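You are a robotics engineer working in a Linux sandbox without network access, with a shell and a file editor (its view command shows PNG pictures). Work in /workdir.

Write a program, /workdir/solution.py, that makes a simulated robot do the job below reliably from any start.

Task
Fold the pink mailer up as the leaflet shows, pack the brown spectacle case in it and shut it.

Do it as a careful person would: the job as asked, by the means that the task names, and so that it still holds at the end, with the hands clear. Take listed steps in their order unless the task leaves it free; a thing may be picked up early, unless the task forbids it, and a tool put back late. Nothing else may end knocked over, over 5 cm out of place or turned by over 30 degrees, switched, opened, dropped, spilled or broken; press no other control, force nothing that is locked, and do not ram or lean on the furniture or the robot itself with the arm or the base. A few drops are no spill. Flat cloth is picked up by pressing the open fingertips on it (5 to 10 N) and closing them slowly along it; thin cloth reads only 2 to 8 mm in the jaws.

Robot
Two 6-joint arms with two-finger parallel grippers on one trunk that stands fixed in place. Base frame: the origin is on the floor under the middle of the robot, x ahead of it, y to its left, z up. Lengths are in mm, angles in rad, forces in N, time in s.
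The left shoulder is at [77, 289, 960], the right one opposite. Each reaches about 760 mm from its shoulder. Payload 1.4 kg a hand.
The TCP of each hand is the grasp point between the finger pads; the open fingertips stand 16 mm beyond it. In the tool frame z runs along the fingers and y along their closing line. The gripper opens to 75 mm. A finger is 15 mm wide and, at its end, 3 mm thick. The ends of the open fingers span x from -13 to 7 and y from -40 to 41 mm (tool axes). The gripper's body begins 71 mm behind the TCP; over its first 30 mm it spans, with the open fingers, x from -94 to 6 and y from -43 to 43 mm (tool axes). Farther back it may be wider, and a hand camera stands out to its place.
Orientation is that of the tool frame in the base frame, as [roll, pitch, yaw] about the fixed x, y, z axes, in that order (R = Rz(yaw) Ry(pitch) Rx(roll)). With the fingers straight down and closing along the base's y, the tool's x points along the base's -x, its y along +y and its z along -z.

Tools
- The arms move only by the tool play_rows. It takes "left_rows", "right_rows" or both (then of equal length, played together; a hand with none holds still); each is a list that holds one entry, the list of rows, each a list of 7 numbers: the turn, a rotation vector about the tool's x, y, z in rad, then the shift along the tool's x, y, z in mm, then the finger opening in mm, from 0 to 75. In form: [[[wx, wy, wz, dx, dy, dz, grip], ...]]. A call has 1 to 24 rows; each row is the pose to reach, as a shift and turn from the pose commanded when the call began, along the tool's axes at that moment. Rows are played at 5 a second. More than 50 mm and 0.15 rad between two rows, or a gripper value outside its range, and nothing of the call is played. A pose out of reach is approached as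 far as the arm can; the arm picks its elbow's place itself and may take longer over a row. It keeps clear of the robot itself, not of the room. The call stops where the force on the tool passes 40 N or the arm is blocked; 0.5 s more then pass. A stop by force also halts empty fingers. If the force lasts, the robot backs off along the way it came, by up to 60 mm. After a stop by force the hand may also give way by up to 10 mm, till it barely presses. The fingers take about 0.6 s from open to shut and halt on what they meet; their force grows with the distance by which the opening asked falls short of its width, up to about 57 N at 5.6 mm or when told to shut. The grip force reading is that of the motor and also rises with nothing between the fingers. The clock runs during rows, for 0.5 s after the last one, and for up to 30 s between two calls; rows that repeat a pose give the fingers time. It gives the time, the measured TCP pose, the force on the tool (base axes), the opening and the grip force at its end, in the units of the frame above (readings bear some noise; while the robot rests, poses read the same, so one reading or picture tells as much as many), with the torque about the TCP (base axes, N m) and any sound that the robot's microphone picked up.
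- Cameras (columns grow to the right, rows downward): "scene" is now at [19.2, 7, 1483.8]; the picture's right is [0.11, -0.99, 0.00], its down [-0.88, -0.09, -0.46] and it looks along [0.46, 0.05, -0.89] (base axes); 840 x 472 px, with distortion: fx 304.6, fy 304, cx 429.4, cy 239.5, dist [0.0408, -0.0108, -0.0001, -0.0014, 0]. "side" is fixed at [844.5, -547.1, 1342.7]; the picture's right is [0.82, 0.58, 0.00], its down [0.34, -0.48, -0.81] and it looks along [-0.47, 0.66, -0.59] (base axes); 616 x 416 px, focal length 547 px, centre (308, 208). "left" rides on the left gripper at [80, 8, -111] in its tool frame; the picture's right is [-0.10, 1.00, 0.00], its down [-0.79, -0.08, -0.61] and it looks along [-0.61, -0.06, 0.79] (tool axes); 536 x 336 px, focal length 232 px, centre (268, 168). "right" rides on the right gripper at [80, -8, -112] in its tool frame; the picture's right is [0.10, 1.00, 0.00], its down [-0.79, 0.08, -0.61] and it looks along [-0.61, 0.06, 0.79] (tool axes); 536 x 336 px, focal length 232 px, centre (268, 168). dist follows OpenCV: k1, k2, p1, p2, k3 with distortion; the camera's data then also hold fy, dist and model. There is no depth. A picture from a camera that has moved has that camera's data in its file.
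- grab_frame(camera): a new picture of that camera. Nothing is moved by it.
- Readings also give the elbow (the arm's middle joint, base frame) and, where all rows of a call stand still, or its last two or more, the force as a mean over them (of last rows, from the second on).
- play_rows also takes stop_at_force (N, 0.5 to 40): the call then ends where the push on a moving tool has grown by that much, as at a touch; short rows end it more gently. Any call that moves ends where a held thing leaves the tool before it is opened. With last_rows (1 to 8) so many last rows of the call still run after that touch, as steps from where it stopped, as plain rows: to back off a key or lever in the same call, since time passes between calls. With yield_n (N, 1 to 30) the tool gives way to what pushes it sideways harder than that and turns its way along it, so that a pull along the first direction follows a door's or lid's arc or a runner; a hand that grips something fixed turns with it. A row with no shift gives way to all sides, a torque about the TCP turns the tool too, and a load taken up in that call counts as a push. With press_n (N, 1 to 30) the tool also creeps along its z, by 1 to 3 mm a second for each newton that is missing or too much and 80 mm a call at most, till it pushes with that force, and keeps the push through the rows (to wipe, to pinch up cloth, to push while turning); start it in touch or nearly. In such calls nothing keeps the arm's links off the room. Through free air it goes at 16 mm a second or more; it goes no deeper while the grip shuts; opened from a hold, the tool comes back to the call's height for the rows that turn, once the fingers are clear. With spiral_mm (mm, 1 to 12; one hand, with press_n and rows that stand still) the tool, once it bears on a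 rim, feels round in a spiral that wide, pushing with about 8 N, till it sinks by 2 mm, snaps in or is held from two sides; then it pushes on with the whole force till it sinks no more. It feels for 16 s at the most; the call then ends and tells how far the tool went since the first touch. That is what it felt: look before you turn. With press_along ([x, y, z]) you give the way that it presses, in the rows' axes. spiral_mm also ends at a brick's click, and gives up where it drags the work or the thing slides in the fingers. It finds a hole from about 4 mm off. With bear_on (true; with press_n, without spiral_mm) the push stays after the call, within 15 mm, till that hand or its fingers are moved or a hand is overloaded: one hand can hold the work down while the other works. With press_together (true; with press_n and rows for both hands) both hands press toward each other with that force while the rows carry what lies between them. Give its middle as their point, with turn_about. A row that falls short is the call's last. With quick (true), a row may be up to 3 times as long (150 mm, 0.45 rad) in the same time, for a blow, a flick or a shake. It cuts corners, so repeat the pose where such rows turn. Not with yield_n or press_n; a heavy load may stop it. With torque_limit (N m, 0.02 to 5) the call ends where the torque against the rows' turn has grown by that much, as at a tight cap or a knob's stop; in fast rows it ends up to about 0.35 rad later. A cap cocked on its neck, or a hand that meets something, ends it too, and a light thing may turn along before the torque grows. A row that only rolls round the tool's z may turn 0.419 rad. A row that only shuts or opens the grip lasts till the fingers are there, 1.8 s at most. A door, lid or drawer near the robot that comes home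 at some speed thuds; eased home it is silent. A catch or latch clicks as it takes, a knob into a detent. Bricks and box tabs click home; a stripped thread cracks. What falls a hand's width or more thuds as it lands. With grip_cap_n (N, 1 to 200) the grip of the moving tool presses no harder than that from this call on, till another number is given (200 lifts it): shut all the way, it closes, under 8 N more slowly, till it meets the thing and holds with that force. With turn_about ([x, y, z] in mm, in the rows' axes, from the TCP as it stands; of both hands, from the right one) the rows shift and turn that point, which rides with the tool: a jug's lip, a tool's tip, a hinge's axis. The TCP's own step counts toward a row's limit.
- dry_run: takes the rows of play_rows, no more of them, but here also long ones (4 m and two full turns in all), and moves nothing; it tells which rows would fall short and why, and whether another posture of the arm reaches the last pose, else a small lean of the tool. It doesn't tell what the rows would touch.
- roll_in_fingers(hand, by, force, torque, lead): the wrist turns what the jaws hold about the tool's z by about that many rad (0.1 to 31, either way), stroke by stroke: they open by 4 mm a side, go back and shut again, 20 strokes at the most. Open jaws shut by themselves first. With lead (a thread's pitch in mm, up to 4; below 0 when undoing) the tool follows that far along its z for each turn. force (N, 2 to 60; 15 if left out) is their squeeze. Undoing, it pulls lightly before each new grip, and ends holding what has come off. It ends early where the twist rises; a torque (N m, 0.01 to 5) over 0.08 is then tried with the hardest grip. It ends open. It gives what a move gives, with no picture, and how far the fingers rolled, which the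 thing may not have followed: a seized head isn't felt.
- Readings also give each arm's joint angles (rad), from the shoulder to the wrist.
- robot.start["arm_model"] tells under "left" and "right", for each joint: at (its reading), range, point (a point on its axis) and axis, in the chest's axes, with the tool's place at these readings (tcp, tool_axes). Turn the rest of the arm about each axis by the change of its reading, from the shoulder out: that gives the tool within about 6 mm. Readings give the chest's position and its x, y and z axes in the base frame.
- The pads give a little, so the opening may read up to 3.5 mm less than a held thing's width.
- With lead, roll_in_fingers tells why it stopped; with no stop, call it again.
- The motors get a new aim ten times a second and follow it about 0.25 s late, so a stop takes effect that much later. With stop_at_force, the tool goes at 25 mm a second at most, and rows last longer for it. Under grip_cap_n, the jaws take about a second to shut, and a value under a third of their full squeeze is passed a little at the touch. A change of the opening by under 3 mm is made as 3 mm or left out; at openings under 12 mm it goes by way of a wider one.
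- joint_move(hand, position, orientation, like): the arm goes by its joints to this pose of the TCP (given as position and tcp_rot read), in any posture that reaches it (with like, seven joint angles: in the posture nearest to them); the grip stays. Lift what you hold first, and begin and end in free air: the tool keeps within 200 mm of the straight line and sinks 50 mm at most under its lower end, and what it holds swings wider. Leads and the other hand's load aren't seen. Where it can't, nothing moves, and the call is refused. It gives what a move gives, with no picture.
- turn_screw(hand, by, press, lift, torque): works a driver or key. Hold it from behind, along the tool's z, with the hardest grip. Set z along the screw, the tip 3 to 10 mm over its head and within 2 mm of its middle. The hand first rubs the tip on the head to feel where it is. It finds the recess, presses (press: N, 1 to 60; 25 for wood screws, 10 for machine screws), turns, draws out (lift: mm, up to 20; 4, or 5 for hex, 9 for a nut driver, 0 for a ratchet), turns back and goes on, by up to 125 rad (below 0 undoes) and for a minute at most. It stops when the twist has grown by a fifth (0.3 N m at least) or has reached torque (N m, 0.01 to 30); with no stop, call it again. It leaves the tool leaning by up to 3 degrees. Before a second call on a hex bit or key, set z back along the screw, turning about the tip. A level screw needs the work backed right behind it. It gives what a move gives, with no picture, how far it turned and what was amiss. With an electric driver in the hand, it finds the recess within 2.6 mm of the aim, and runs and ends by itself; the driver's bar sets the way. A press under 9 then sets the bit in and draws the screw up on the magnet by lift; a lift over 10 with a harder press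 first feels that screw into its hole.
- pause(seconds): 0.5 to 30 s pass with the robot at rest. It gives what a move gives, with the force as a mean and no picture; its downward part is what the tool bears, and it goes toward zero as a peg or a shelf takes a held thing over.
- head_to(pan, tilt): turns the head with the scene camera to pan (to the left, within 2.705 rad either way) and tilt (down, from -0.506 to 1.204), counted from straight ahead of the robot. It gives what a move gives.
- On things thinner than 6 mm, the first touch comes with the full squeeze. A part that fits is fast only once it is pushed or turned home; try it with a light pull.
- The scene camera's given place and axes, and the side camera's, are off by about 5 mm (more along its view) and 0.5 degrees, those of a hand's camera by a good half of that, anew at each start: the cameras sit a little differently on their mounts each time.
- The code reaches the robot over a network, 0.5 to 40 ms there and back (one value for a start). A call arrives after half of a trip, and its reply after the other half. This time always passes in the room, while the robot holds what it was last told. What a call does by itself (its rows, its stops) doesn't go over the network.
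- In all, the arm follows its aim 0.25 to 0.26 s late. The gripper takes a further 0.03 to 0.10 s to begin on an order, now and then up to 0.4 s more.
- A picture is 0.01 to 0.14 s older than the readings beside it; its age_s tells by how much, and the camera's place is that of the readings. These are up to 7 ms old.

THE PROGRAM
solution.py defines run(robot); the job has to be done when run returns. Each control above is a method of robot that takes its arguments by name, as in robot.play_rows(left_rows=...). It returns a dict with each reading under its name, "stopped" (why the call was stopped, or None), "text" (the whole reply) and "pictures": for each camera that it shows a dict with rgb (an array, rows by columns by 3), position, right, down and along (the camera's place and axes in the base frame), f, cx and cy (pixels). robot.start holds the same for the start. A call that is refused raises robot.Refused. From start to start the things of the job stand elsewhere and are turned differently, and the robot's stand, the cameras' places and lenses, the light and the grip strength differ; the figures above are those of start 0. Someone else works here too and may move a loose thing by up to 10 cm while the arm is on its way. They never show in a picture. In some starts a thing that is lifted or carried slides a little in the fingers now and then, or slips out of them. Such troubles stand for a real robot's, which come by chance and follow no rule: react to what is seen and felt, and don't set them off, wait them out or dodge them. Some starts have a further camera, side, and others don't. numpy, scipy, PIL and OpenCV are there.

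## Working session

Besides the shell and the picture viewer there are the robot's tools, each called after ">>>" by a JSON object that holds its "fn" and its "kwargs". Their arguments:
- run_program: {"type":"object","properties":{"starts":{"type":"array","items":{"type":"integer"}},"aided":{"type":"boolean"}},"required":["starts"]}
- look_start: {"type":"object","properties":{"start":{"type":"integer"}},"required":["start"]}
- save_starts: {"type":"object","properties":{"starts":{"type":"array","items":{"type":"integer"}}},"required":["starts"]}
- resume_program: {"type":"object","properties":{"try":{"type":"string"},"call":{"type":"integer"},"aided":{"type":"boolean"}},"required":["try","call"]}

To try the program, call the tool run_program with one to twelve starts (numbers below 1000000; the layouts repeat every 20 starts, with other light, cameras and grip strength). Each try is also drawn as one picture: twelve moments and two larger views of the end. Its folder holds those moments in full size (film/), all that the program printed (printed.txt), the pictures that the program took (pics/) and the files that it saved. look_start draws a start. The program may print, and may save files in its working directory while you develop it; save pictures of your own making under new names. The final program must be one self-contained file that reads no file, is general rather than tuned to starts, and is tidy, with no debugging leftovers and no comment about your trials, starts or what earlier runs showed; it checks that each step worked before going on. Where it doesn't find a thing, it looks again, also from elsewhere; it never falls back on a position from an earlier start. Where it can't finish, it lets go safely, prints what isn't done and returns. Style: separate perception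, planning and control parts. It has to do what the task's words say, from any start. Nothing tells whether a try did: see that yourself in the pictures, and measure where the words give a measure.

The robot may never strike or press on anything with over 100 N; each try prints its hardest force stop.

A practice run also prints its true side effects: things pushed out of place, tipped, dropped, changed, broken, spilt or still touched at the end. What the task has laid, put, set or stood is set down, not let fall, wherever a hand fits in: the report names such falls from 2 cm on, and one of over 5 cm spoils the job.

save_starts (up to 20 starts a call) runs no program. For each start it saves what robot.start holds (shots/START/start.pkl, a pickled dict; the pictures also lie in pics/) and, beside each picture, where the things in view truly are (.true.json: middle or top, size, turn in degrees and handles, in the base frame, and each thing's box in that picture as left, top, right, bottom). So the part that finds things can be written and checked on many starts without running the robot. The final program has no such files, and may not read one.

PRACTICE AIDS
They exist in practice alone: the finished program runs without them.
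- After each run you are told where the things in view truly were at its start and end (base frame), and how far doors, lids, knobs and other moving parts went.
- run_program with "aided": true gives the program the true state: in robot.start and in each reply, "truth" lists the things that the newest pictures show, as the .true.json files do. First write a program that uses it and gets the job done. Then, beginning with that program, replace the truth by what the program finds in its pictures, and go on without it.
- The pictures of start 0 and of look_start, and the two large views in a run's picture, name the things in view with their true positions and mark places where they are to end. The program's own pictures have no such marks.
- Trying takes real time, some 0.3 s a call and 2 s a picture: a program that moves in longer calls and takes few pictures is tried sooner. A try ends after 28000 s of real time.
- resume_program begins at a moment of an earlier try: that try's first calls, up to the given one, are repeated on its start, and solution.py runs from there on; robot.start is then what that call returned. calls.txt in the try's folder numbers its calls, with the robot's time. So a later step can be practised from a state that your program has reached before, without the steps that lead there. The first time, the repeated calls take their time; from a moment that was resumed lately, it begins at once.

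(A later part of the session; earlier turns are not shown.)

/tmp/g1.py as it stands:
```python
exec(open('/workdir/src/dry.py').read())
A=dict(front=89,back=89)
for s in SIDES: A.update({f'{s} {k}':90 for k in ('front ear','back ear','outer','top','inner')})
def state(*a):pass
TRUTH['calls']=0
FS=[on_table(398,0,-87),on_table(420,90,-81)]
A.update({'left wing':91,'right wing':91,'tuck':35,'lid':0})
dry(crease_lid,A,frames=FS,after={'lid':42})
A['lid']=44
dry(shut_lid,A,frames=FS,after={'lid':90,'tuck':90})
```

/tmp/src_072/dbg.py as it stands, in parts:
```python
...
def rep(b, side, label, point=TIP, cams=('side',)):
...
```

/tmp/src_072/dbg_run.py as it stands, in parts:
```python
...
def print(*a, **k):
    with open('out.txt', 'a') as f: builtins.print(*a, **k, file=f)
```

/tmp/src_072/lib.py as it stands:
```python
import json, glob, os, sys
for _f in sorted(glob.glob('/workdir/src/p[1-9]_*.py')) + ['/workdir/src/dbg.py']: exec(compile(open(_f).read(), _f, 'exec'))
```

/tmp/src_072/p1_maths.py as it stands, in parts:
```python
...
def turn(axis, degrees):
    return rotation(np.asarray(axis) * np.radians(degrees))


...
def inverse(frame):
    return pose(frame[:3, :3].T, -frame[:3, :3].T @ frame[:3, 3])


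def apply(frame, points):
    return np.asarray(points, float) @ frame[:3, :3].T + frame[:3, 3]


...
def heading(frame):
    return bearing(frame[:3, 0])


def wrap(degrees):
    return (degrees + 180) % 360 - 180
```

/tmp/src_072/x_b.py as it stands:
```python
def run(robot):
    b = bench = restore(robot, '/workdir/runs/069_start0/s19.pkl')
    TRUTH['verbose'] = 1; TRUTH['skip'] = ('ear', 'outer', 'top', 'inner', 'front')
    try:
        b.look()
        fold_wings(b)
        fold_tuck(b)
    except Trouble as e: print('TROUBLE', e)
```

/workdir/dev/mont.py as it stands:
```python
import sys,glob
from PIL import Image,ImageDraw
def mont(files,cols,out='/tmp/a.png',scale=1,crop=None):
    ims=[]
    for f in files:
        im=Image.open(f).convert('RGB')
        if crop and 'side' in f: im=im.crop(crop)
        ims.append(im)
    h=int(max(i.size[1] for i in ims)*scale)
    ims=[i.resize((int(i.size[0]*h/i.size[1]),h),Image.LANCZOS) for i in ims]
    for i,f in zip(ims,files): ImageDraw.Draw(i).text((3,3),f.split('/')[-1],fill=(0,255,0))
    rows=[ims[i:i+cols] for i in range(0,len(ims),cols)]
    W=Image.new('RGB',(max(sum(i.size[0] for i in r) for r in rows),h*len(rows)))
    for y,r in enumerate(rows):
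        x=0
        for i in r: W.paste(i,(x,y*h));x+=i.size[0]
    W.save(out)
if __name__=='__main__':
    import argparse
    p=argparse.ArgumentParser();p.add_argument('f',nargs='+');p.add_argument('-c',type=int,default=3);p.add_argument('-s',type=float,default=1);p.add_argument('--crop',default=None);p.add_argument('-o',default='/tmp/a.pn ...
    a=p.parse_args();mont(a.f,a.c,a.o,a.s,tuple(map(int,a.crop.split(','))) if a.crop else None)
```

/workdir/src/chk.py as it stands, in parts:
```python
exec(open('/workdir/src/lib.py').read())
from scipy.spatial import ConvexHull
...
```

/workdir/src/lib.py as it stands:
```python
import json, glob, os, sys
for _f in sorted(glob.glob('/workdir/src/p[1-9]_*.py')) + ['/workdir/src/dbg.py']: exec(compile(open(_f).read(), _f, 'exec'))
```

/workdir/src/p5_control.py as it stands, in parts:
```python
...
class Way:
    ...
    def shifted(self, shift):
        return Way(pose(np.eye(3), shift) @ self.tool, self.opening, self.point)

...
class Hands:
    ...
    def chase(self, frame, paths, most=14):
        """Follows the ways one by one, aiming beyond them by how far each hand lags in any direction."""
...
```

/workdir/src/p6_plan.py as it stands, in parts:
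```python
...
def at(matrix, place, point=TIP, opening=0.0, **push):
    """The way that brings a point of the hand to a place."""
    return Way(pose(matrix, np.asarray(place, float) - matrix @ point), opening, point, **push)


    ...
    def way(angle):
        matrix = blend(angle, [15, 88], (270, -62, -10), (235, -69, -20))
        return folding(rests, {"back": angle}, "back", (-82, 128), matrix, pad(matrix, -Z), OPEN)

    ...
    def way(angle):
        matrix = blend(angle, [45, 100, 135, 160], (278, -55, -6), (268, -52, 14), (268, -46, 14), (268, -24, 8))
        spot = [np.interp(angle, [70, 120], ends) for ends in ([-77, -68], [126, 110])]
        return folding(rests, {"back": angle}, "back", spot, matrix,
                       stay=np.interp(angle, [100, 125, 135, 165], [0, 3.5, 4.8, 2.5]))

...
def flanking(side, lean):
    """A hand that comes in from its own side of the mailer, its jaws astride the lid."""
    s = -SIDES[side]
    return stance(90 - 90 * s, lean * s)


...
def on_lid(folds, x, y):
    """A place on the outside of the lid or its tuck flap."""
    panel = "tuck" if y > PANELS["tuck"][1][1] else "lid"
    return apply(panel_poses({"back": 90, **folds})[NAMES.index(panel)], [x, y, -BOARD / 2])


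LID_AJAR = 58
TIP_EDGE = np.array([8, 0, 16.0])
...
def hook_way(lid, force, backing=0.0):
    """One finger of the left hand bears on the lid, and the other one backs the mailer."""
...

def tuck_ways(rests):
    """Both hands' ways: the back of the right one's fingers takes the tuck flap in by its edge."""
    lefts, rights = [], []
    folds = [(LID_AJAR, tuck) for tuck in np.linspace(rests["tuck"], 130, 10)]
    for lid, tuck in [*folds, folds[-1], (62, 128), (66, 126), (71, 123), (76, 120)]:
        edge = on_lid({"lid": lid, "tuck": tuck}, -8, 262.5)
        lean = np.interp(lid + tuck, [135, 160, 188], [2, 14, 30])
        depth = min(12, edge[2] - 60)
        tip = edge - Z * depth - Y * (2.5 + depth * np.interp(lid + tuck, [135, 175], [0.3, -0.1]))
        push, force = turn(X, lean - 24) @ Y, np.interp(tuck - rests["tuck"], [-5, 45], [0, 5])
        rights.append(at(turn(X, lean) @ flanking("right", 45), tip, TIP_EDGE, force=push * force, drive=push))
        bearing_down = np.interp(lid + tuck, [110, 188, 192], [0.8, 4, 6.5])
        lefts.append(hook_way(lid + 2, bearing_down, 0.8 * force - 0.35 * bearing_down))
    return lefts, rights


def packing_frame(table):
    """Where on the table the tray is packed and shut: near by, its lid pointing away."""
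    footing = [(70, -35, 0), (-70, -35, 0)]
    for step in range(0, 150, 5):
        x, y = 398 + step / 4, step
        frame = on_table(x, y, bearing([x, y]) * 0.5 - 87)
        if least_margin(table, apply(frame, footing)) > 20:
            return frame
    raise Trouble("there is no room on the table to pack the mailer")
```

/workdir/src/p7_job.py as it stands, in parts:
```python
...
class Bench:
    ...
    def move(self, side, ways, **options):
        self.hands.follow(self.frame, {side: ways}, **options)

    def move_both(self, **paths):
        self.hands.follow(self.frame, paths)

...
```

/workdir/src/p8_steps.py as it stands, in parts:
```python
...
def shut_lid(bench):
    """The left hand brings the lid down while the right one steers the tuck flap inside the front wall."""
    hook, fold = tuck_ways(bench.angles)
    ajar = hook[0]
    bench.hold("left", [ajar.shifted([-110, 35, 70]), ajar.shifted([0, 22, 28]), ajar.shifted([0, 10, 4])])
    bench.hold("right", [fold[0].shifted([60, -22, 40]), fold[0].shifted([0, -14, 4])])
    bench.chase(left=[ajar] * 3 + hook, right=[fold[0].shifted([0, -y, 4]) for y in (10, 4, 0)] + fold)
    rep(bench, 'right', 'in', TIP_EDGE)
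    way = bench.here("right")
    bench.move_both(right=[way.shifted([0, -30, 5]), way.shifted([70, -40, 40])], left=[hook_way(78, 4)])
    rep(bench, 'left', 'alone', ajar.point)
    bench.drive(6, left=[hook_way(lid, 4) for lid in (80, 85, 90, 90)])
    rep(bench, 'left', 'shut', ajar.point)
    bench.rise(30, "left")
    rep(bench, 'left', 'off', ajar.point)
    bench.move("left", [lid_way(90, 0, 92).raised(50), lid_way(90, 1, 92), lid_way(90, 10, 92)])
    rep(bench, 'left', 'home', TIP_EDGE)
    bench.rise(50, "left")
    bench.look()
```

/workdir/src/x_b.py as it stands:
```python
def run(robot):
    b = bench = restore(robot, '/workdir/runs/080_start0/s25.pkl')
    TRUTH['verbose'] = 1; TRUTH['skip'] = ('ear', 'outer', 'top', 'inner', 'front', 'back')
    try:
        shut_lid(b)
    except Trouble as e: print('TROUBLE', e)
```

```bash
cd /workdir/src; python3 - <<'E'
s=open('p6_plan.py').read()
a=s.index('def tuck_ways');b=s.index('def packing_frame')
s=s[:a]+'''def tuck_crease_ways(rests):
    """Both hands' ways: the back of the right one's fingers takes the tuck flap in by its edge."""
    lefts, rights = [], []
    for tuck in (*np.linspace(rests["tuck"], 135, 10), 135):
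        slope, force = LID_AJAR + tuck, np.interp(tuck - rests["tuck"], [-5, 45], [0, 5.5])
        edge, lean = on_lid({"lid": LID_AJAR, "tuck": tuck}, -8, 262.5), np.interp(slope, [135, 160, 188], [2, 14, 30])
        depth, push = min(12, edge[2] - 60), turn(X, lean - 24) @ Y
        tip = edge - Z * depth - Y * (2.5 + depth * np.interp(slope, [135, 175], [0.3, -0.1]))
        rights.append(at(turn(X, lean) @ flanking("right", 45), tip, TIP_EDGE, force=push * force, drive=push))
        bearing_down = np.interp(slope, [110, 188], [0.8, 4.5])
        lefts.append(hook_way(LID_AJAR + 2, bearing_down, 0.8 * force - 0.35 * bearing_down))
    return lefts, rights


def tuck_in_ways():
    """Both hands' ways: the right one's tip holds the tuck flap in and rides down with it."""
    lefts, rights = [], []
    for lid, tuck, force in ((58, 55, 0), (58, 68, 1), (58, 81, 2.2), (58, 94, 3.5), (58, 107, 4.5), (58, 120, 5),
                             (58, 124, 5), (63, 123, 5), (68, 121, 4.5), (73, 118, 4), (75, 117, 4)):
        push, matrix = turn(X, min(lid + tuck, 170)) @ -Y, turn(X, 32) @ flanking("right", 35)
        tip = on_lid({"lid": lid, "tuck": tuck}, -2, 244) - push * 2.5
        rights.append(at(matrix, tip, TIP_EDGE, force=turn(X, -20) @ Y * force, drive=push))
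        lefts.append(hook_way(lid + 2, 1.5, 0.7 * force - 0.5))
    return lefts, rights


'''+s[b:]
open('p6_plan.py','w').write(s)
s=open('p8_steps.py').read()
s=s.replace("hook, fold = tuck_ways(bench.angles)","hook, fold = tuck_crease_ways(bench.angles)")
s=s.replace('''    rep(bench, 'right', 'in', TIP_EDGE)
''','''    rep(bench, 'right', 'bent', TIP_EDGE)
    hook, tuck = tuck_in_ways()
    bench.move_both(right=[way.shifted(0) for way in fold[-2:1:-2]] + [fold[1].shifted([0, -15, 0])], left=[ajar])
    bench.move("right", [tuck[0].shifted([0, -30, 12]), tuck[0].shifted([0, -3, 8])])
    rep(bench, 'right', 'hop', TIP_EDGE)
    bench.chase(left=hook, right=tuck)
    rep(bench, 'right', 'in', TIP_EDGE)
''')
open('p8_steps.py','w').write(s)
E
python3 /tmp/g1.py | sed -n '11,32p' | cut -c1-150; ./mk x_b.py
```

```text
  shut_lid:330 n20 r:tuck=6@20
  shut_lid:331 n24 l:back=1@2 l:lid=-5@2 l:LW=7@2 r:front=5@18 r:lid=1@23 r:tuck=-18@21 r:RW=5@22
  shut_lid:334 n11 l:back=1@1 l:lid=-5@1 l:LW=7@1 r:front=6@5 r:lid=1@1 r:tuck=-18@7 r:RW=5@3
  shut_lid:335 n8 r:tuck=4@8
  shut_lid:337 n20 l:back=0@20 l:lid=-12@20 l:tuck=3@18 l:LW=4@20 r:front=6@20 r:tuck=-14@19
  shut_lid:340 n10 l:back=0@1 l:lid=-13@1 l:tuck=3@1 l:LW=3@1 r:front=7@1 r:tuck=-4@1
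  shut_lid:342 n4 l:back=-1@3 l:lid=-15@3 l:tuck=-2@3 l:LW=-3@3
  shut_lid:344 n4 l:back=-1@1 l:lid=-15@1 l:tuck=-8@4 l:LW=-3@1
  shut_lid:346 n15 l:lid=-18@13 l:tuck=-18@13 l:LW=-5@13
  shut_lid:348 n8 l:lid=-18@1 l:tuck=-18@1 l:LW=-5@1
  shut_lid:349 n22 llim=6@22 rlim=6@22 arms=8@9
== shut_lid () (420,90,-81)
  shut_lid:329 n37 rlim=10@13 llim=8@14 l:back=7@37 l:lid=-1@37
  shut_lid:330 n22 r:tuck=6@22
  shut_lid:331 n25 l:back=1@2 l:lid=-5@2 l:LW=7@2 r:front=5@19 r:lid=1@24 r:tuck=-18@22 r:RW=5@23
  shut_lid:334 n11 l:back=1@1 l:lid=-5@1 l:LW=7@1 r:front=6@5 r:lid=1@1 r:tuck=-18@7 r:RW=5@3
  shut_lid:335 n8 r:tuck=4@8
  shut_lid:337 n20 l:back=0@20 l:lid=-12@20 l:tuck=3@18 l:LW=4@20 r:front=6@20 r:tuck=-14@19
  shut_lid:340 n10 l:back=0@1 l:lid=-13@1 l:tuck=3@1 l:LW=3@1 r:front=7@1 r:tuck=-4@1
  shut_lid:342 n4 l:back=-1@3 l:lid=-15@3 l:tuck=-2@3 l:LW=-3@3
  shut_lid:344 n4 l:back=-1@1 l:lid=-15@1 l:tuck=-8@4 l:LW=-3@1
  shut_lid:346 n15 l:lid=-18@13 l:tuck=-18@13 l:LW=-5@13
```

>>> {"fn": "resume_program", "kwargs": {"try": "080_start0", "call": 713, "aided": true}}

```text
start 0: the program ran to its end; ended at 1119 s after 52 calls; force stops 0; side effects: none; picture: runs/082_start0/film.png
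truly, at the start (base frame, mm): pink mailer middle [401.0, 27.0, 741.0], turned -80.0 degrees; brown spectacle case middle [606.0, -123.0, 756.0], turned -175.0 degrees; pink mailer inside top [405.0, 28.0, 743.0], turned -80.0 degrees; pink mailer left front ear middle [301.0, 131.0, 741.0], turned to -0.0 degrees (shut 90.0, open 0.0); pink mailer left outer wall middle [380.0, 149.0, 741.0], turned to -0.0 degrees (shut 90.0, open 0.0); pink mailer front wall middle [321.0, 13.0, 741.0], turned to 0.0 degrees (shut 90.0, open 0.0); pink mailer left wall top middle [375.0, 178.0, 741.0], turned to 0.0 degrees (shut 90.0, open 0.0); pink mailer left inner wall middle [370.0, 206.0, 741.0], turned to 0.0 degrees (shut 90.0, open 0.0); pink mailer right front ear middle [342.0, -105.0, 741.0], turned to -0.0 degrees (shut 90.0, open 0.0); pink mailer left back ear middle [460.0, 159.0, 741.0], turned to 0.0 degrees (shut 90.0, open 0.0); pink mailer right wall top middle [428.0, -123.0, 741.0], turned to 0.0 degrees (shut 90.0, open 0.0); pink mailer right outer wall middle [423.0, -95.0, 741.0], turned to -0.0 degrees (shut 90.0, open 0.0); pink mailer back wall middle [482.0, 41.0, 741.0], turned to -0.0 degrees (shut 90.0, open 0.0); pink mailer right inner wall middle [433.0, -151.0, 741.0], turned to 0.0 degrees (shut 90.0, open 0.0); pink mailer left lid wing middle [544.0, 159.0, 741.0], turned to 0.0 degrees (shut 90.0, open 0.0); pink mailer right back ear middle [501.0, -77.0, 741.0], turned to 0.0 degrees (shut 90.0, open 0.0)
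truly, at the end (base frame, mm): pink mailer middle [361.0, -4.0, 741.0], turned -95.0 degrees; pink mailer left lid wing middle [368.0, 82.0, 813.0], turned to 91.7 degrees (shut 90.0, open 0.0); pink mailer right lid wing middle [353.0, -90.0, 813.0], turned to 90.8 degrees (shut 90.0, open 0.0); pink mailer tuck flap middle [309.0, 0.0, 856.0], turned to 51.1 degrees (shut 90.0, open 0.0); pink mailer left wall top middle [369.0, 91.0, 793.0], turned to 88.3 degrees (shut 90.0, open 0.0); pink mailer right wall top middle [353.0, -99.0, 793.0], turned to 81.0 degrees (shut 90.0, open 0.0); pink mailer lid middle [373.0, -5.0, 827.0], turned to 50.3 degrees (shut 90.0, open 0.0); pink mailer left outer wall middle [369.0, 94.0, 767.0], turned to 89.5 degrees (shut 90.0, open 0.0); pink mailer left inner wall middle [369.0, 87.0, 768.0], turned to 90.9 degrees (shut 90.0, open 0.0); pink mailer right outer wall middle [352.0, -102.0, 767.0], turned to 89.5 degrees (shut 90.0, open 0.0); pink mailer right inner wall middle [353.0, -95.0, 769.0], turned to 98.1 degrees (shut 90.0, open 0.0); pink mailer front wall middle [305.0, 1.0, 767.0], turned to 90.5 degrees (shut 90.0, open 0.0); pink mailer back wall middle [417.0, -9.0, 767.0], turned to 91.3 degrees (shut 90.0, open 0.0); leaflet middle [679.0, 277.0, 873.0], turned -44.0 degrees
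truly, parts that move: pink mailer left front ear turns from 90 (shut) to 0 (open) degrees: -0 at the start, -0 to -0 on the way, -0 at the end; pink mailer left outer wall turns from 90 (shut) to 0 (open) degrees: -0 at the start, -0 to 89.5 on the way, 89.5 at the end; pink mailer front wall turns from 90 (shut) to 0 (open) degrees: 0 at the start, 0 to 90.5 on the way, 90.5 at the end; pink mailer left wall top turns from 90 (shut) to 0 (open) degrees: 0 at the start, 0 to 88.3 on the way, 88.3 at the end; pink mailer left inner wall turns from 90 (shut) to 0 (open) degrees: 0 at the start, 0 to 90.9 on the way, 90.9 at the end; pink mailer right front ear turns from 90 (shut) to 0 (open) degrees: -0 at the start, -0 to -0 on the way, -0 at the end; pink mailer left back ear turns from 90 (shut) to 0 (open) degrees: 0 at the start, 0 to 0 on the way, 0 at the end; pink mailer right wall top turns from 90 (shut) to 0 (open) degrees: 0 at the start, 0 to 81 on the way, 81 at the end
```

```bash
/workdir/last | tail -n +20
```

```text
  r [ -8. -49.  58.] err [ 0. -2. -2.] F6+5 box [ 1. -2.  6.] 
  l [10. 13. 82.] err [0. 2. 2.] F6+3 box [ 1. -2.  6.] lid=55 tuck=102
  r [ -8. -42.  58.] err [ 0. -3. -2.] F6+7 box [ 1. -2.  6.] 
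  l [11. 13. 84.] err [1. 2. 4.] F6+3 box [ 1. -2.  6.] lid=53 tuck=115
  r [ -8. -32.  59.] err [-0. -2. -1.] F6+8 box [ 1. -2.  6.] 
  l [12. 11. 85.] err [2. 1. 5.] F6+7 box [ 1. -1.  5.] lid=52 tuck=121
  r [ -7. -28.  59.] err [ 1.  2. -1.] F6+8 box [ 1. -1.  5.] 
bent    r t1087 tip [ -7. -28.  59.] err [ 5. -1. -6.] rot 1 f [ 0. -4. -3.] w0/9N box [ 1. -1.  5.] LW=92 lid=52 tuck=121 RW=91
hop     r t1092 tip [ -1. -67. 111.] err [ 1. -1. -1.] rot 0 f [ 1. -2.  0.] w0/10N box [-0. -2. -4.] LW=92 lid=52 tuck=62 RW=91
  l [12. 14. 80.] err [ 2.  3. -1.] F1+2 box [-0. -2. -4.] 
  r [ -2. -64. 104.] err [-0. -1. -0.] F0+1 box [-0. -2. -4.] 
  l [10. 11. 80.] err [ 0. -0. -0.] F2+2 box [-0. -2. -4.] lid=54 tuck=69
  r [ -1. -62.  97.] err [ 1. -2. -2.] F1+2 box [-0. -2. -4.] 
  l [10.  8. 82.] err [ 0. -3.  1.] F2+1 box [-0. -2. -2.] tuck=80
  r [ -2. -57.  92.] err [-0.  0. -2.] F2+3 box [-0. -2. -2.] 
  l [11.  9. 83.] err [ 1. -2.  2.] F3+3 box [-0. -2.  0.] tuck=88
  r [ -2. -51.  89.] err [-0.  2.  0.] F4+3 box [-0. -2.  0.] 
  l [11.  9. 83.] err [ 1. -2.  2.] F4+5 box [-0. -2.  1.] tuck=96
  r [ -2. -46.  87.] err [0. 1. 1.] F4+2 box [-0. -2.  1.] 
  l [11. 11. 82.] err [ 1. -0.  2.] F4+7 box [-1. -2.  3.] tuck=106
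  r [ -3. -41.  85.] err [-1.  1.  1.] F5+1 box [-1. -2.  3.] 
  l [11. 12. 82.] err [1. 1. 1.] F4+7 box [-1. -2.  4.] tuck=106
  r [ -3. -39.  85.] err [-1.  0. -0.] F5+2 box [-1. -2.  4.] 
  l [10. 10. 78.] err [-0.  1.  2.] F4+8 box [-1. -2.  4.] lid=60 tuck=104
  r [ -2. -42.  77.] err [0. 0. 1.] F5+1 box [-1. -2.  4.] 
  l [11.  8. 73.] err [1. 1. 1.] F3+9 box [-1. -2.  4.] lid=65 tuck=100
  r [ -2. -46.  68.] err [ 0. -1. -0.] F4+1 box [-1. -2.  4.] 
  l [14.  8. 73.] err [4. 3. 6.] F3+14 box [-1. -2.  4.] 
  r [ -5. -47.  61.] err [-3.  0.  3.] F4+3 box [-1. -2.  4.] 
  l [13.  8. 73.] err [3. 3. 7.] F3+14 box [-1. -2.  4.] 
  r [ -6. -48.  58.] err [-4. -0.  3.] F4+6 box [-1. -2.  4.] 
in      r t1101 tip [ -6. -48.  58.] err [-6.  1.  5.] rot 1 f [-0. -6.  3.] w0/10N box [-1. -2.  4.] LW=92 lid=65 tuck=101 RW=91
alone   l t1104 tip [12.  7. 65.] err [ 1.  3. -0.] rot 1 f [-0.  2.  2.] w61/0N box [-1. -3.  4.] LW=92 lid=74 tuck=62 RW=91
  l [10.  6. 61.] err [ 0.  2. -2.] F4-0 box [-1. -3.  4.] lid=78
  l [10.  6. 56.] err [-0.  3. -2.] F4-1 box [-1. -3.  4.] lid=83
  l [12.  7. 55.] err [2. 4. 1.] F4-1 box [-1. -3.  3.] lid=84 tuck=60
  l [12.  7. 55.] err [2. 4. 1.] F4-0 box [-1. -3.  3.] tuck=60
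shut    l t1107 tip [13.  5. 55.] err [2. 4. 1.] rot 1 f [0. 1. 4.] w58/0N box [-1. -3.  3.] LW=92 lid=84 tuck=60 RW=91
off     l t1109 tip [15. 10. 87.] err [3. 5. 1.] rot 1 f [ 1.  1. -2.] w58/0N box [-1. -3.  3.] LW=92 lid=53 tuck=59 RW=91
home    l t1112 tip [ -8. -29.  54.] err [2. 7. 0.] rot 1 f [-0.  1. 11.] w0/0N box [ -3.  -7. -14.] LW=92 lid=86 tuck=47 RW=91
LOOK26 call 765 t1119 at 371,7,-93 moved [ -3.  -7. -16.] vs [ 0.  0. -2.] 0.83 LI=91 LT=88 LFE=90 LO=90 RI=98 RFE=90 LBE=90 RT=81 RO=90 LW=92 front=90 RBE=90 back=91 lid=50 tuck=51 RW=91
```

```bash
cd /workdir; cat > /tmp/c1.py <<'E'
exec(open('/workdir/src/lib.py').read())
import glob
for f in sorted(glob.glob('/workdir/runs/07[2-9]_start0/s*.pkl')+glob.glob('/workdir/runs/08*_start0/s*.pkl')):
    T=pickle.load(open(f,'rb'))['truth'];lk=pickle.load(open(f.replace('/s2','/look2').replace('/s1','/look1'),'rb'))['truth']
    c=[t for t in lk if 'case' in t['name']]
    if c: print(f[14:],apply(inverse(T['F']),c[0]['centre']).round(),round(wrap(c[0]['yaw']-heading(T['F']))),c[0]['tilt'])
E
python3 /tmp/c1.py; cd src; python3 - <<'E'
s=open('p6_plan.py').read()
s=s.replace('''        tip = on_lid({"lid": lid, "tuck": tuck}, -2, 244) - push * 2.5
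''','''        tip = on_lid({"lid": lid, "tuck": tuck}, -2, 244) - push * 2.5 + Y * 1.6 * force
''')
s=s.replace("lefts.append(hook_way(lid + 2, 1.5, 0.7 * force - 0.5))","lefts.append(hook_way(lid + 2, 2.5, 0.8 * force - 0.5))")
s=s.replace("(63, 123, 5), (68, 121, 4.5), (73, 118, 4), (75, 117, 4)","(63, 124, 5), (68, 124, 5), (73, 122, 4.5), (76, 120, 4)")
open('p6_plan.py','w').write(s)
E
./mk x_b.py
```

```text
072_start0/s20.pkl [-1. 23. 19.] -2 0
072_start0/s21.pkl [-2. 23. 19.] -3 0
072_start0/s22.pkl [-1. 26. 19.] -2 0
073_start0/s22.pkl [-1. 23. 19.] -3 0
073_start0/s23.pkl [-1. 23. 19.] -3 0
074_start0/s22.pkl [-2. 23. 19.] -3 0
074_start0/s23.pkl [-1. 27. 19.] -1 0
075_start0/s22.pkl [ 6. 24. 19.] 2 0
076_start0/s22.pkl [-2. 22. 19.] -2 0
076_start0/s23.pkl [-2. 23. 19.] -3 0
076_start0/s24.pkl [-2. 23. 19.] -3 0
077_start0/s25.pkl [-4. 15. 19.] -2 0
078_start0/s25.pkl [-1. 28. 19.] -1 0
079_start0/s25.pkl [-3. 24. 19.] -2 0
079_start0/s26.pkl [-2. 22. 19.] -2 0
080_start0/s25.pkl [-2. 22. 19.] -2 0
080_start0/s26.pkl [-1. 24. 19.] -2 0
```

>>> {"fn": "resume_program", "kwargs": {"try": "080_start0", "call": 713, "aided": true}}

```text
start 0: the program ran to its end; ended at 1120 s after 52 calls; force stops 0; side effects: none; picture: runs/083_start0/film.png
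truly, at the start (base frame, mm): pink mailer middle [401.0, 27.0, 741.0], turned -80.0 degrees; brown spectacle case middle [606.0, -123.0, 756.0], turned -175.0 degrees; pink mailer inside top [405.0, 28.0, 743.0], turned -80.0 degrees; pink mailer left front ear middle [301.0, 131.0, 741.0], turned to -0.0 degrees (shut 90.0, open 0.0); pink mailer left outer wall middle [380.0, 149.0, 741.0], turned to -0.0 degrees (shut 90.0, open 0.0); pink mailer front wall middle [321.0, 13.0, 741.0], turned to 0.0 degrees (shut 90.0, open 0.0); pink mailer left wall top middle [375.0, 178.0, 741.0], turned to 0.0 degrees (shut 90.0, open 0.0); pink mailer left inner wall middle [370.0, 206.0, 741.0], turned to 0.0 degrees (shut 90.0, open 0.0); pink mailer right front ear middle [342.0, -105.0, 741.0], turned to -0.0 degrees (shut 90.0, open 0.0); pink mailer left back ear middle [460.0, 159.0, 741.0], turned to 0.0 degrees (shut 90.0, open 0.0); pink mailer right wall top middle [428.0, -123.0, 741.0], turned to 0.0 degrees (shut 90.0, open 0.0); pink mailer right outer wall middle [423.0, -95.0, 741.0], turned to -0.0 degrees (shut 90.0, open 0.0); pink mailer back wall middle [482.0, 41.0, 741.0], turned to -0.0 degrees (shut 90.0, open 0.0); pink mailer right inner wall middle [433.0, -151.0, 741.0], turned to 0.0 degrees (shut 90.0, open 0.0); pink mailer left lid wing middle [544.0, 159.0, 741.0], turned to 0.0 degrees (shut 90.0, open 0.0); pink mailer right back ear middle [501.0, -77.0, 741.0], turned to 0.0 degrees (shut 90.0, open 0.0)
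truly, at the end (base frame, mm): pink mailer left wall top middle [367.0, 83.0, 793.0], turned to 88.3 degrees (shut 90.0, open 0.0); pink mailer right wall top middle [379.0, -107.0, 793.0], turned to 81.0 degrees (shut 90.0, open 0.0); pink mailer left lid wing middle [367.0, 75.0, 772.0], turned to 91.7 degrees (shut 90.0, open 0.0); pink mailer left outer wall middle [367.0, 87.0, 767.0], turned to 89.4 degrees (shut 90.0, open 0.0); pink mailer right lid wing middle [378.0, -98.0, 772.0], turned to 90.9 degrees (shut 90.0, open 0.0); pink mailer left inner wall middle [367.0, 80.0, 768.0], turned to 90.9 degrees (shut 90.0, open 0.0); pink mailer right outer wall middle [380.0, -110.0, 767.0], turned to 89.5 degrees (shut 90.0, open 0.0); pink mailer right inner wall middle [379.0, -103.0, 769.0], turned to 98.1 degrees (shut 90.0, open 0.0); pink mailer lid middle [374.0, -12.0, 790.0], turned to 91.1 degrees (shut 90.0, open 0.0); pink mailer front wall middle [317.0, -15.0, 767.0], turned to 89.2 degrees (shut 90.0, open 0.0); pink mailer tuck flap middle [320.0, -15.0, 766.0], turned to 88.4 degrees (shut 90.0, open 0.0); pink mailer back wall middle [429.0, -8.0, 767.0], turned to 91.3 degrees (shut 90.0, open 0.0); leaflet middle [679.0, 277.0, 873.0], turned -44.0 degrees
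truly, parts that move: pink mailer left front ear turns from 90 (shut) to 0 (open) degrees: -0 at the start, -0 to -0 on the way, -0 at the end; pink mailer left outer wall turns from 90 (shut) to 0 (open) degrees: -0 at the start, -0 to 89.5 on the way, 89.4 at the end; pink mailer front wall turns from 90 (shut) to 0 (open) degrees: 0 at the start, 0 to 90 on the way, 89.2 at the end; pink mailer left wall top turns from 90 (shut) to 0 (open) degrees: 0 at the start, 0 to 88.3 on the way, 88.3 at the end; pink mailer left inner wall turns from 90 (shut) to 0 (open) degrees: 0 at the start, 0 to 90.9 on the way, 90.9 at the end; pink mailer right front ear turns from 90 (shut) to 0 (open) degrees: -0 at the start, -0 to -0 on the way, -0 at the end; pink mailer left back ear turns from 90 (shut) to 0 (open) degrees: 0 at the start, 0 to 0 on the way, 0 at the end; pink mailer right wall top turns from 90 (shut) to 0 (open) degrees: 0 at the start, 0 to 81 on the way, 81 at the end
```

```bash
/workdir/last | tail -n +26
```

```text
  r [ -6. -29.  59.] err [ 2.  1. -1.] F6+8 box [2. 1. 1.] 
bent    r t1086 tip [ -6. -29.  59.] err [ 7.  1. -5.] rot 1 f [-1. -4. -5.] w0/9N box [2. 1. 1.] LW=92 lid=52 tuck=125 RW=91
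hop     r t1091 tip [ -0. -67. 111.] err [ 2. -1. -1.] rot 0 f [ 1. -1.  0.] w0/10N box [ 2. -0. -2.] LW=92 lid=53 tuck=64 RW=91
  l [11. 13. 79.] err [ 1.  2. -1.] F2+2 box [ 2. -0. -2.] lid=54
  r [ -2. -64. 102.] err [ 0. -1. -2.] F0+1 box [ 2. -0. -2.] 
  l [10.  9. 80.] err [-0. -1. -1.] F3+2 box [ 2. -0. -2.] lid=56
  r [ -1. -56.  99.] err [1. 3. 1.] F1+2 box [ 2. -0. -2.] 
  l [ 9.  8. 80.] err [-1. -3. -1.] F3+3 box [ 1. -1. -2.] lid=57 tuck=78
  r [ -2. -52.  95.] err [-0.  1.  2.] F2+3 box [ 1. -1. -2.] 
  l [ 9.  8. 78.] err [-1. -2. -2.] F4+5 box [ 1. -2. -1.] lid=58 tuck=92
  r [ -4. -48.  90.] err [-2. -1.  1.] F4+2 box [ 1. -2. -1.] 
  l [10. 11. 78.] err [-0.  0. -2.] F5+6 box [-0. -2.  3.] lid=59 tuck=102
  r [ -5. -41.  88.] err [-3. -1.  1.] F4+4 box [-0. -2.  3.] 
  l [11. 13. 78.] err [ 1.  3. -2.] F5+6 box [-0. -2.  6.] tuck=112
  r [ -6. -35.  85.] err [-4. -2.  0.] F5+6 box [-0. -2.  6.] 
  l [11. 14. 78.] err [ 1.  3. -2.] F5+8 box [-0. -1.  8.] 
  r [ -4. -33.  85.] err [-2. -2.  0.] F5+8 box [-0. -1.  8.] 
  l [10. 12. 76.] err [-0.  4. -0.] F5+8 box [ 2. -0.  9.] lid=64 tuck=113
  r [ -3. -35.  77.] err [-1. -1.  1.] F5+9 box [ 2. -0.  9.] 
  l [ 9. 10. 71.] err [-1.  3. -1.] F5+10 box [ 3. -0.  9.] lid=69
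  r [ -1. -37.  67.] err [ 1. -1. -1.] F5+8 box [ 3. -0.  9.] 
  l [ 8.  9. 67.] err [-2.  3. -1.] F4+12 box [ 5. -0.  9.] lid=75 tuck=111
  r [  2. -39.  55.] err [ 4. -1. -4.] F4+5 box [ 5. -0.  9.] 
  l [ 8.  8. 63.] err [-2.  3. -1.] F4+14 box [ 5. -0.  8.] lid=77 tuck=109
  r [  1. -40.  50.] err [ 3. -0. -3.] F4+4 box [ 5. -0.  8.] 
in      r t1102 tip [  1. -40.  50.] err [-1. -3. -3.] rot 1 f [ 2. -4.  1.] w0/9N box [ 5. -0.  8.] LW=92 lid=77 tuck=109 RW=91
alone   l t1104 tip [10.  1. 62.] err [-0. -2. -3.] rot 1 f [0. 1. 2.] w61/0N box [ 6. -0. -3.] LW=92 lid=77 tuck=100 RW=91
  l [ 9.  4. 58.] err [-1. -0. -5.] F4-1 box [ 6. -0. -3.] lid=81 tuck=98
  l [11.  4. 58.] err [ 1.  1. -0.] F4-1 box [ 6. -0. -3.] 
  l [12.  9. 57.] err [2. 6. 4.] F4-0 box [ 6. -0. -3.] 
  l [12.  9. 56.] err [2. 6. 2.] F4+0 box [ 6. -0. -3.] lid=82
shut    l t1108 tip [13.  6. 57.] err [2. 6. 2.] rot 1 f [0. 2. 4.] w58/0N box [ 6. -0. -3.] LW=92 lid=82 tuck=97 RW=91
off     l t1109 tip [15. 10. 87.] err [2. 3. 0.] rot 0 f [ 0.  1. -2.] w58/0N box [ 6. -0. -3.] LW=92 lid=82 tuck=97 RW=91
home    l t1113 tip [-13. -36.  47.] err [-3. -1. -6.] rot 1 f [ 1. -0. 10.] w0/44N box [ 6. -0. -3.] LW=92 lid=91 tuck=88 RW=91
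LOOK26 call 765 t1120 at 384,0,-85 moved [ 5. -1. -4.] vs [-0. -1. -1.] 0.74 LI=91 LT=88 LFE=90 LO=89 RI=98 RFE=90 LBE=90 RT=81 RO=90 LW=92 front=89 RBE=90 back=91 lid=91 tuck=88 RW=91
```

```bash
cd /workdir/src; cp -r /workdir/src /tmp/src_083; cat p4_vision.py; ls /workdir/runs/*/look*.pkl | wc -l
```

```text
# ------------------------------------------------------------------ perception


def image_of(picture, points):
    """The pixels at which points in the camera's frame show."""
    depth = np.maximum(points[..., 2], 1)
    x, y = points[..., 0] / depth, points[..., 1] / depth
    if "dist" in picture:
        k1, k2, p1, p2 = picture["dist"][:4]
        r2 = np.minimum(x * x + y * y, 4)
        gain = 1 + k1 * r2 + k2 * r2 * r2
        x, y = (x * gain + 2 * p1 * x * y + p2 * (r2 + 2 * x * x),
                y * gain + p1 * (r2 + 2 * y * y) + 2 * p2 * x * y)
    return np.stack([picture["cx"] + picture["f"] * x,
                     picture["cy"] + picture.get("fy", picture["f"]) * y], -1) - 0.5


class View:
    """One picture with its camera."""

    def __init__(self, picture, camera, table_colour=None):
        self.picture, self.camera, self.slack = picture, camera, np.full(6, 1e-3)
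        self.rgb = cv2.GaussianBlur(picture["rgb"].astype(np.float32), (0, 0), 0.7) + 4
        self.chroma = np.log(self.rgb[..., [0, 2]] / self.rgb[..., [1]])
        self.free = np.ones(self.rgb.shape[:2], np.uint8)
        self.table_colour = self.find_table_colour() if table_colour is None else table_colour
        red, blue = np.moveaxis(self.chroma - self.table_colour, -1, 0)
        self.red, self.blue = red, blue
        self.pink = np.clip(np.minimum(red / 0.2, blue / 0.13), 0, 1).astype(np.float32)
        dark = (self.rgb[..., 1] < 0.4 * np.percentile(self.rgb[..., 1], 90)) & (red < 0.15)
        dark = cv2.morphologyEx(dark.astype(np.uint8), cv2.MORPH_OPEN, np.ones((5, 5)))
        self.free[cv2.dilate(dark, np.ones((3, 3))) > 0] = 0

    def project(self, points):
        return image_of(self.picture, apply(inverse(self.camera), points))

    def hide(self, points):
        """Leaves out the part of the picture that the hull of the points covers."""
        local = apply(inverse(self.camera), points)
        local = local[local[:, 2] > 10]
        if len(local) > 2:
            hull = cv2.convexHull(np.round(image_of(self.picture, local)).astype(np.int32))
            cv2.fillConvexPoly(self.free, hull, 0)
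            cv2.polylines(self.free, [hull], True, 0, 7)

    @staticmethod
    def sample(image, pixels, outside=0.0):
        return map_coordinates(image, [pixels[..., 1], pixels[..., 0]], order=1, cval=outside)

    def from_above(self, image, height=0.0):
        """The image as a map of the table, one cell for each point of GRID."""
        return self.sample(image.astype(np.float32), self.project(GRID + Z * height))

    def find_table_colour(self):
        green = self.from_above(self.rgb[..., 1])
        lit = green > 0.6 * np.percentile(green[green > 0], 90)
        colours = np.stack([self.from_above(self.chroma[..., k])[lit] for k in (0, 1)], -1)
        colours = colours[np.abs(colours - [0.06, -0.14]).max(1) < 0.16]
        return np.median(colours, 0)


CELL = 4.0
GRID = np.stack(np.meshgrid(np.arange(-100, 1000, CELL), np.arange(-560, 700, CELL), [TABLE_Z],
                            indexing="ij"), -1)[:, :, 0]


def cell_of(points):
    return (points[..., :2] - GRID[0, 0, :2]) / CELL


def find_blank(view, yaws=range(-180, 180, 3)):
    """Matches the flat blank's shape on the table: its frame and the share of it that is seen."""
    pink = view.from_above(view.pink * view.free, BOARD)
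    bare = view.from_above((np.hypot(view.red, view.blue) < 0.1) & (view.rgb[..., 1] > 70)
                           & (view.free > 0), BOARD)
    span = np.arange(-BLANK_REACH - 20, BLANK_REACH + 21, CELL)
    around = np.stack(np.meshgrid(span, span, [0], indexing="ij"), -1)[:, :, 0]
    best = (-np.inf, None)
    for yaw in yaws:
        inside = (panel_at(around @ turn(Z, yaw)) >= 0).astype(np.float32)
        ring = cv2.dilate(inside, np.ones((11, 11))) - inside
        score = (cv2.filter2D(pink, -1, inside - ring, borderType=cv2.BORDER_CONSTANT)
                 - cv2.filter2D(bare, -1, inside, borderType=cv2.BORDER_CONSTANT)) / inside.sum()
        if score.max() > best[0]:
            x, y, _ = GRID[np.unravel_index(score.argmax(), score.shape)]
            best = (score.max(), on_table(x, y, yaw))
    return best[1], best[0]


class Outline:
    """The mailer's edges that a view should show, for a guess at its frame and angles."""

    def __init__(self, view, frame, angles):
        poses = panel_poses(angles)
        eye = apply(inverse(frame), view.camera[:3, 3])
        facing = np.sign([apply(inverse(p), eye)[2] for p in poses])
        flat = EDGE_POINT + Z * BOARD / 2 * facing[EDGE_PANEL, None]

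        def place(points):
            return place_points(poses, EDGE_PANEL, points)

        def show(points):
            return view.project(apply(frame, place(points)))

        pixels = show(flat)
        along = show(flat + 0.5 * np.cross(Z, EDGE_NORMAL)) - pixels
        normals = along[:, ::-1] * [1, -1] / (np.linalg.norm(along, axis=1)[:, None] + 1e-9)
        spread = ((show(flat + 0.5 * EDGE_NORMAL) - pixels) * normals).sum(1) * 2
        normals *= np.sign(spread)[:, None]
        mm_a_pixel = 1 / np.maximum(np.abs(spread), 0.02)[:, None]
        ahead = apply(inverse(view.camera) @ frame, place(flat))[:, 2] > 20
        seen = (ahead & (np.abs(spread) > 0.1) & (view.sample(view.free, pixels) > 0)
                & (first_hit(poses, eye, place(flat - EDGE_NORMAL)) == EDGE_PANEL))
        behind = np.maximum(*[first_hit(poses, eye, place(flat + EDGE_NORMAL * (1 + k * mm_a_pixel)))
                              for k in (1, 3)])
        self.panel, self.flat, self.behind = EDGE_PANEL[seen], flat[seen], behind[seen]
        self.pixels, self.normals = pixels[seen], normals[seen]


def place_points(poses, panels, points):
    return np.einsum("nij,nj->ni", poses[panels, :3, :3], points) + poses[panels, :3, 3]


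def find_pink_rims(view, pixels, normals, reach):
    """Along each normal, the step from pink to something else: whether found, and how far off."""
    steps = np.arange(-reach - 3, reach + 3.1, 0.5)
    line = pixels[:, None] + normals[:, None] * steps[:, None]
    pink, free = view.sample(view.pink, line), view.sample(view.free, line)
    tint = view.sample(view.rgb[..., 0] - view.rgb[..., 1] * np.exp(view.table_colour[0]), line)
    inner, outer = (pink[:, :-12] + pink[:, 2:-10]) / 2, (pink[:, 12:] + pink[:, 10:-2]) / 2
    usable = (inner > 0.65) & (outer < 0.45) & (free[:, :-12] > 0) & (free[:, 12:] > 0)
    fall = np.maximum(tint[:, 5:-7] - tint[:, 7:-5], 0) * usable
    offsets = steps[6:-6]
    best = (fall * np.exp(-0.5 * (offsets / reach) ** 2)).argmax(1)
    fall = np.maximum(tint[:, 5:-7] - tint[:, 7:-5], 0) * (np.abs(offsets - offsets[best, None]) <= 2)
    found = usable[np.arange(len(best)), best] & (fall.max(1) > 2.5)
    return found, (fall ** 2 * offsets).sum(1) / ((fall ** 2).sum(1) + 1e-9)


class Fit:
    """Lays the mailer's outline on one or more views.

    spread is how far its frame may be off (turns, then shifts, in its own axes);
    loose names the angles to fit as well, each with how far it may be off.
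    """

    def __init__(self, views, frame, angles, spread, loose=None, reaches=(16, 8, 4, 2.5)):
        self.views, self.start, self.guess, self.loose = views, frame, angles, loose or {}
        spread = np.concatenate([spread, list(self.loose.values())] + [v.slack for v in views])
        self.x = np.zeros(len(spread))
        self.place()
        for reach in reaches:
            matches = [self.match(k, reach) for k in range(len(views))]
            for _ in range(4):
                parts = [self.misses(k, *match[:4]) for k, match in enumerate(matches)]
                miss, slopes = (np.concatenate(part) for part in zip(*parts))
                weighted = slopes.T / (max(reach / 4, 1.0) ** 2 + (2 * miss) ** 2)
                self.information = weighted @ slopes
                self.x -= np.linalg.solve(self.information + np.diag(spread ** -2.0),
                                          weighted @ miss + self.x / spread ** 2)
                self.place()
        self.share = (np.abs(miss) < 1.2).sum() / max(sum(match[4] for match in matches), 50)
        self.doubt = np.sqrt(np.diag(np.linalg.inv(self.information + np.diag(spread ** -2.0))))

    def place(self):
        frame, folds, cameras = np.split(self.x, [6, 6 + len(self.loose)])
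        self.frame = self.start @ nudge(frame)
        self.angles = {**self.guess, **{name: self.guess.get(name, 0) + change
                                        for name, change in zip(self.loose, folds)}}
        self.poses = panel_poses(self.angles)
        self.cameras = [view.camera @ nudge(change)
                        for view, change in zip(self.views, cameras.reshape(-1, 6))]

    def match(self, k, reach):
        """The outline's points that are found in a view, where, and how many were sought."""
        view = self.views[k]
        outline = Outline(view, view.camera @ inverse(self.cameras[k]) @ self.frame, self.angles)
        rim = np.flatnonzero(outline.behind < 0)
        found, offsets = find_pink_rims(view, outline.pixels[rim], outline.normals[rim], reach)
        use = rim[found]
        goals = outline.pixels[use] + outline.normals[use] * offsets[found, None]
        return outline.panel[use], outline.flat[use], goals, outline.normals[use], len(rim)

    def misses(self, k, panels, flat, goals, normals):
        """By how many pixels the matched points are off, and how that changes with the fit."""
        def off(points):
            return ((image_of(self.views[k].picture, points) - goals) * normals).sum(1)

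        def twist(points, gradient):
            return np.c_[np.radians(np.cross(points, gradient)), gradient]

        points, seen_from = place_points(self.poses, panels, flat), inverse(self.cameras[k]) @ self.frame
        local = apply(seen_from, points)
        gradient = np.stack([off(local + 0.1 * e) - off(local) for e in (X, Y, Z)], -1) / 0.1
        slopes = np.zeros((len(points), len(self.x)))
        slopes[:, :6] = twist(points, gradient @ seen_from[:3, :3])
        creases, axes = crease_lines(self.poses)
        for column, j in enumerate(map(NAMES.index, self.loose), 6):
            slopes[:, column] = CARRIES[j, panels] * np.radians(
                np.cross(points - creases[j], slopes[:, 3:6]) @ axes[j])
        first = 6 + len(self.loose) + 6 * k
        slopes[:, first:first + 6] = -twist(local, gradient)
        return off(local), slopes


def find_table(view, frame):
    """A map of how far inside the table's top each point of GRID lies."""
    green = view.from_above(view.rgb[..., 1])
    bare = view.from_above(np.hypot(view.red, view.blue) < 0.09) > 0.5
    covered = view.from_above((view.pink > 0.3) | (view.red > 0.25)) > 0.5
    top = (bare & (green > 0.55 * np.percentile(green[bare], 80))) | covered
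    top = cv2.morphologyEx(top.astype(np.uint8), cv2.MORPH_CLOSE, np.ones((4, 4)))
    labels = cv2.connectedComponents(cv2.morphologyEx(top, cv2.MORPH_OPEN, np.ones((9, 9))))[1]
    top = binary_fill_holes(labels == labels[tuple(cell_of(frame[:3, 3]).astype(int))])
    return distance_transform_edt(top) * CELL


def least_margin(table, points):
    return map_coordinates(table, cell_of(points).T, order=1).min()


def case_hull():
    """Points on the spectacle case, whose edges are rounded."""
    ball = [(cos(a) * cos(b), sin(a) * cos(b), sin(b))
            for a in range(0, 360, 30) for b in range(-90, 91, 30)]
    return np.array([Z * CASE[2] / 2 + np.sign(np.round(p, 3) + 1e-4) * (CASE / 2 - 11)
                     + np.multiply(p, 11) for p in ball])


CASE_HULL = case_hull()


def find_case(view, near=None):
    """The spectacle case's frame on the table, fitted to a brown patch; None if none fits."""
    brown = ((view.red > 0.26) & (view.blue < -0.06) & (view.free > 0)).astype(np.uint8)
    brown = cv2.morphologyEx(brown, cv2.MORPH_CLOSE, np.ones((5, 5)))
    count, labels = cv2.connectedComponents(brown)
    cells = view.sample(labels, np.round(view.project(GRID + Z * CASE[2] / 2)))
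    ways = np.array([(cos(a), sin(a)) for a in range(0, 360, 10)])
    best = (np.inf, None)
    for label in range(1, count):
        spots = GRID[cells == label][:, :2]
        if not 0.6 < len(spots) * CELL ** 2 / (CASE[0] * CASE[1]) < 3:
            continue
        if near is not None and np.linalg.norm(spots.mean(0) - near[:2]) > 200:
            continue
        extent = (np.argwhere(labels == label)[:, ::-1] @ ways.T).max(0)

        def misses(x):
            return (view.project(apply(on_table(*x), CASE_HULL)) @ ways.T).max(0) - extent

        along = np.linalg.svd(spots - spots.mean(0), full_matrices=False)[2][0]
        x = least_squares(misses, [*spots.mean(0), bearing(along)], loss="soft_l1").x
        scale = np.linalg.norm(on_table(*x)[:3, 3] - view.camera[:3, 3]) / view.picture["f"]
        miss = np.abs(misses(x)).mean() * scale
        if miss < min(best[0], 7):
            best = (miss, on_table(*x))
    return best[1]


def find_apexes(arm, pictures):
    """The pixels at which the open fingers' dark tips end in the hand's own pictures."""
    grey = np.median([picture["rgb"].mean(-1) for picture in pictures], 0)
    steps = np.stack(np.meshgrid(*[np.arange(-14, 14.1, 0.25)] * 2), -1)
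    apexes = []
    for guess in image_of(pictures[0], apply(inverse(arm.mount), APEXES)):
        patch = View.sample(grey, guess + steps)
        dark = steps[patch < np.percentile(patch, [3, 70]).mean()]
        top = dark[dark[:, 1] < dark[:, 1].min() + 1.5]
        apexes.append(guess + [top[:, 0].mean(), top[:, 1].min()])
    return np.array(apexes)


class Sighting:
    """The flat blank as a hand's camera saw it."""

    def __init__(self, joints, view, fit):
        self.joints, self.picture = joints, view.picture
        self.blank = inverse(view.camera) @ fit.frame
        doubt = (4 * np.linalg.inv(fit.information[:6, :6] + 1e-6 * np.eye(6))
                 + np.diag([0.15] * 3 + [0.7] * 3) ** 2)
        self.weight = np.linalg.cholesky(np.linalg.inv(doubt)).T


def calibrate(arms, sightings, frame):
    """Finds both arms' errors from their sightings of the blank, and returns its frame."""
    apexes = {side: find_apexes(arm, [s.picture for s in sightings[side]])
              for side, arm in arms.items()}

    def misses(x):
        now, result = frame @ nudge(np.r_[0, 0, x[:3], 0]), [x[:3] / [3, 10, 10]]
        for (side, arm), errors in zip(arms.items(), x[3:].reshape(2, -1)):
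            arm.errors = errors
            tips = image_of(sightings[side][0].picture, apply(inverse(arm.true_mount()), APEXES))
            result += [errors / arm.ERROR_SPREAD, (tips - apexes[side]).ravel() / 0.5]
            result += [s.weight @ difference(s.blank, inverse(arm.true_camera(s.joints)) @ now)
                       for s in sightings[side]]
        return np.concatenate(result)

    guess = np.zeros(3 + 2 * len(Arm.ERROR_SPREAD))
    best = least_squares(misses, guess, loss="soft_l1", f_scale=2, max_nfev=15).x
    return frame @ nudge(np.r_[0, 0, best[:3], 0]), np.sqrt(np.mean(misses(best) ** 2))


138
```

```bash
cd /workdir; ls runs/083_start0/pics | tail -8; python3 dev/mont.py $(ls runs/083_start0/pics/*.png | tail -4) -c 2 -s 1
```

```text
840_left.json
840_left.png
841_right.json
841_right.png
842_scene.json
842_scene.png
843_side.json
843_side.png
```

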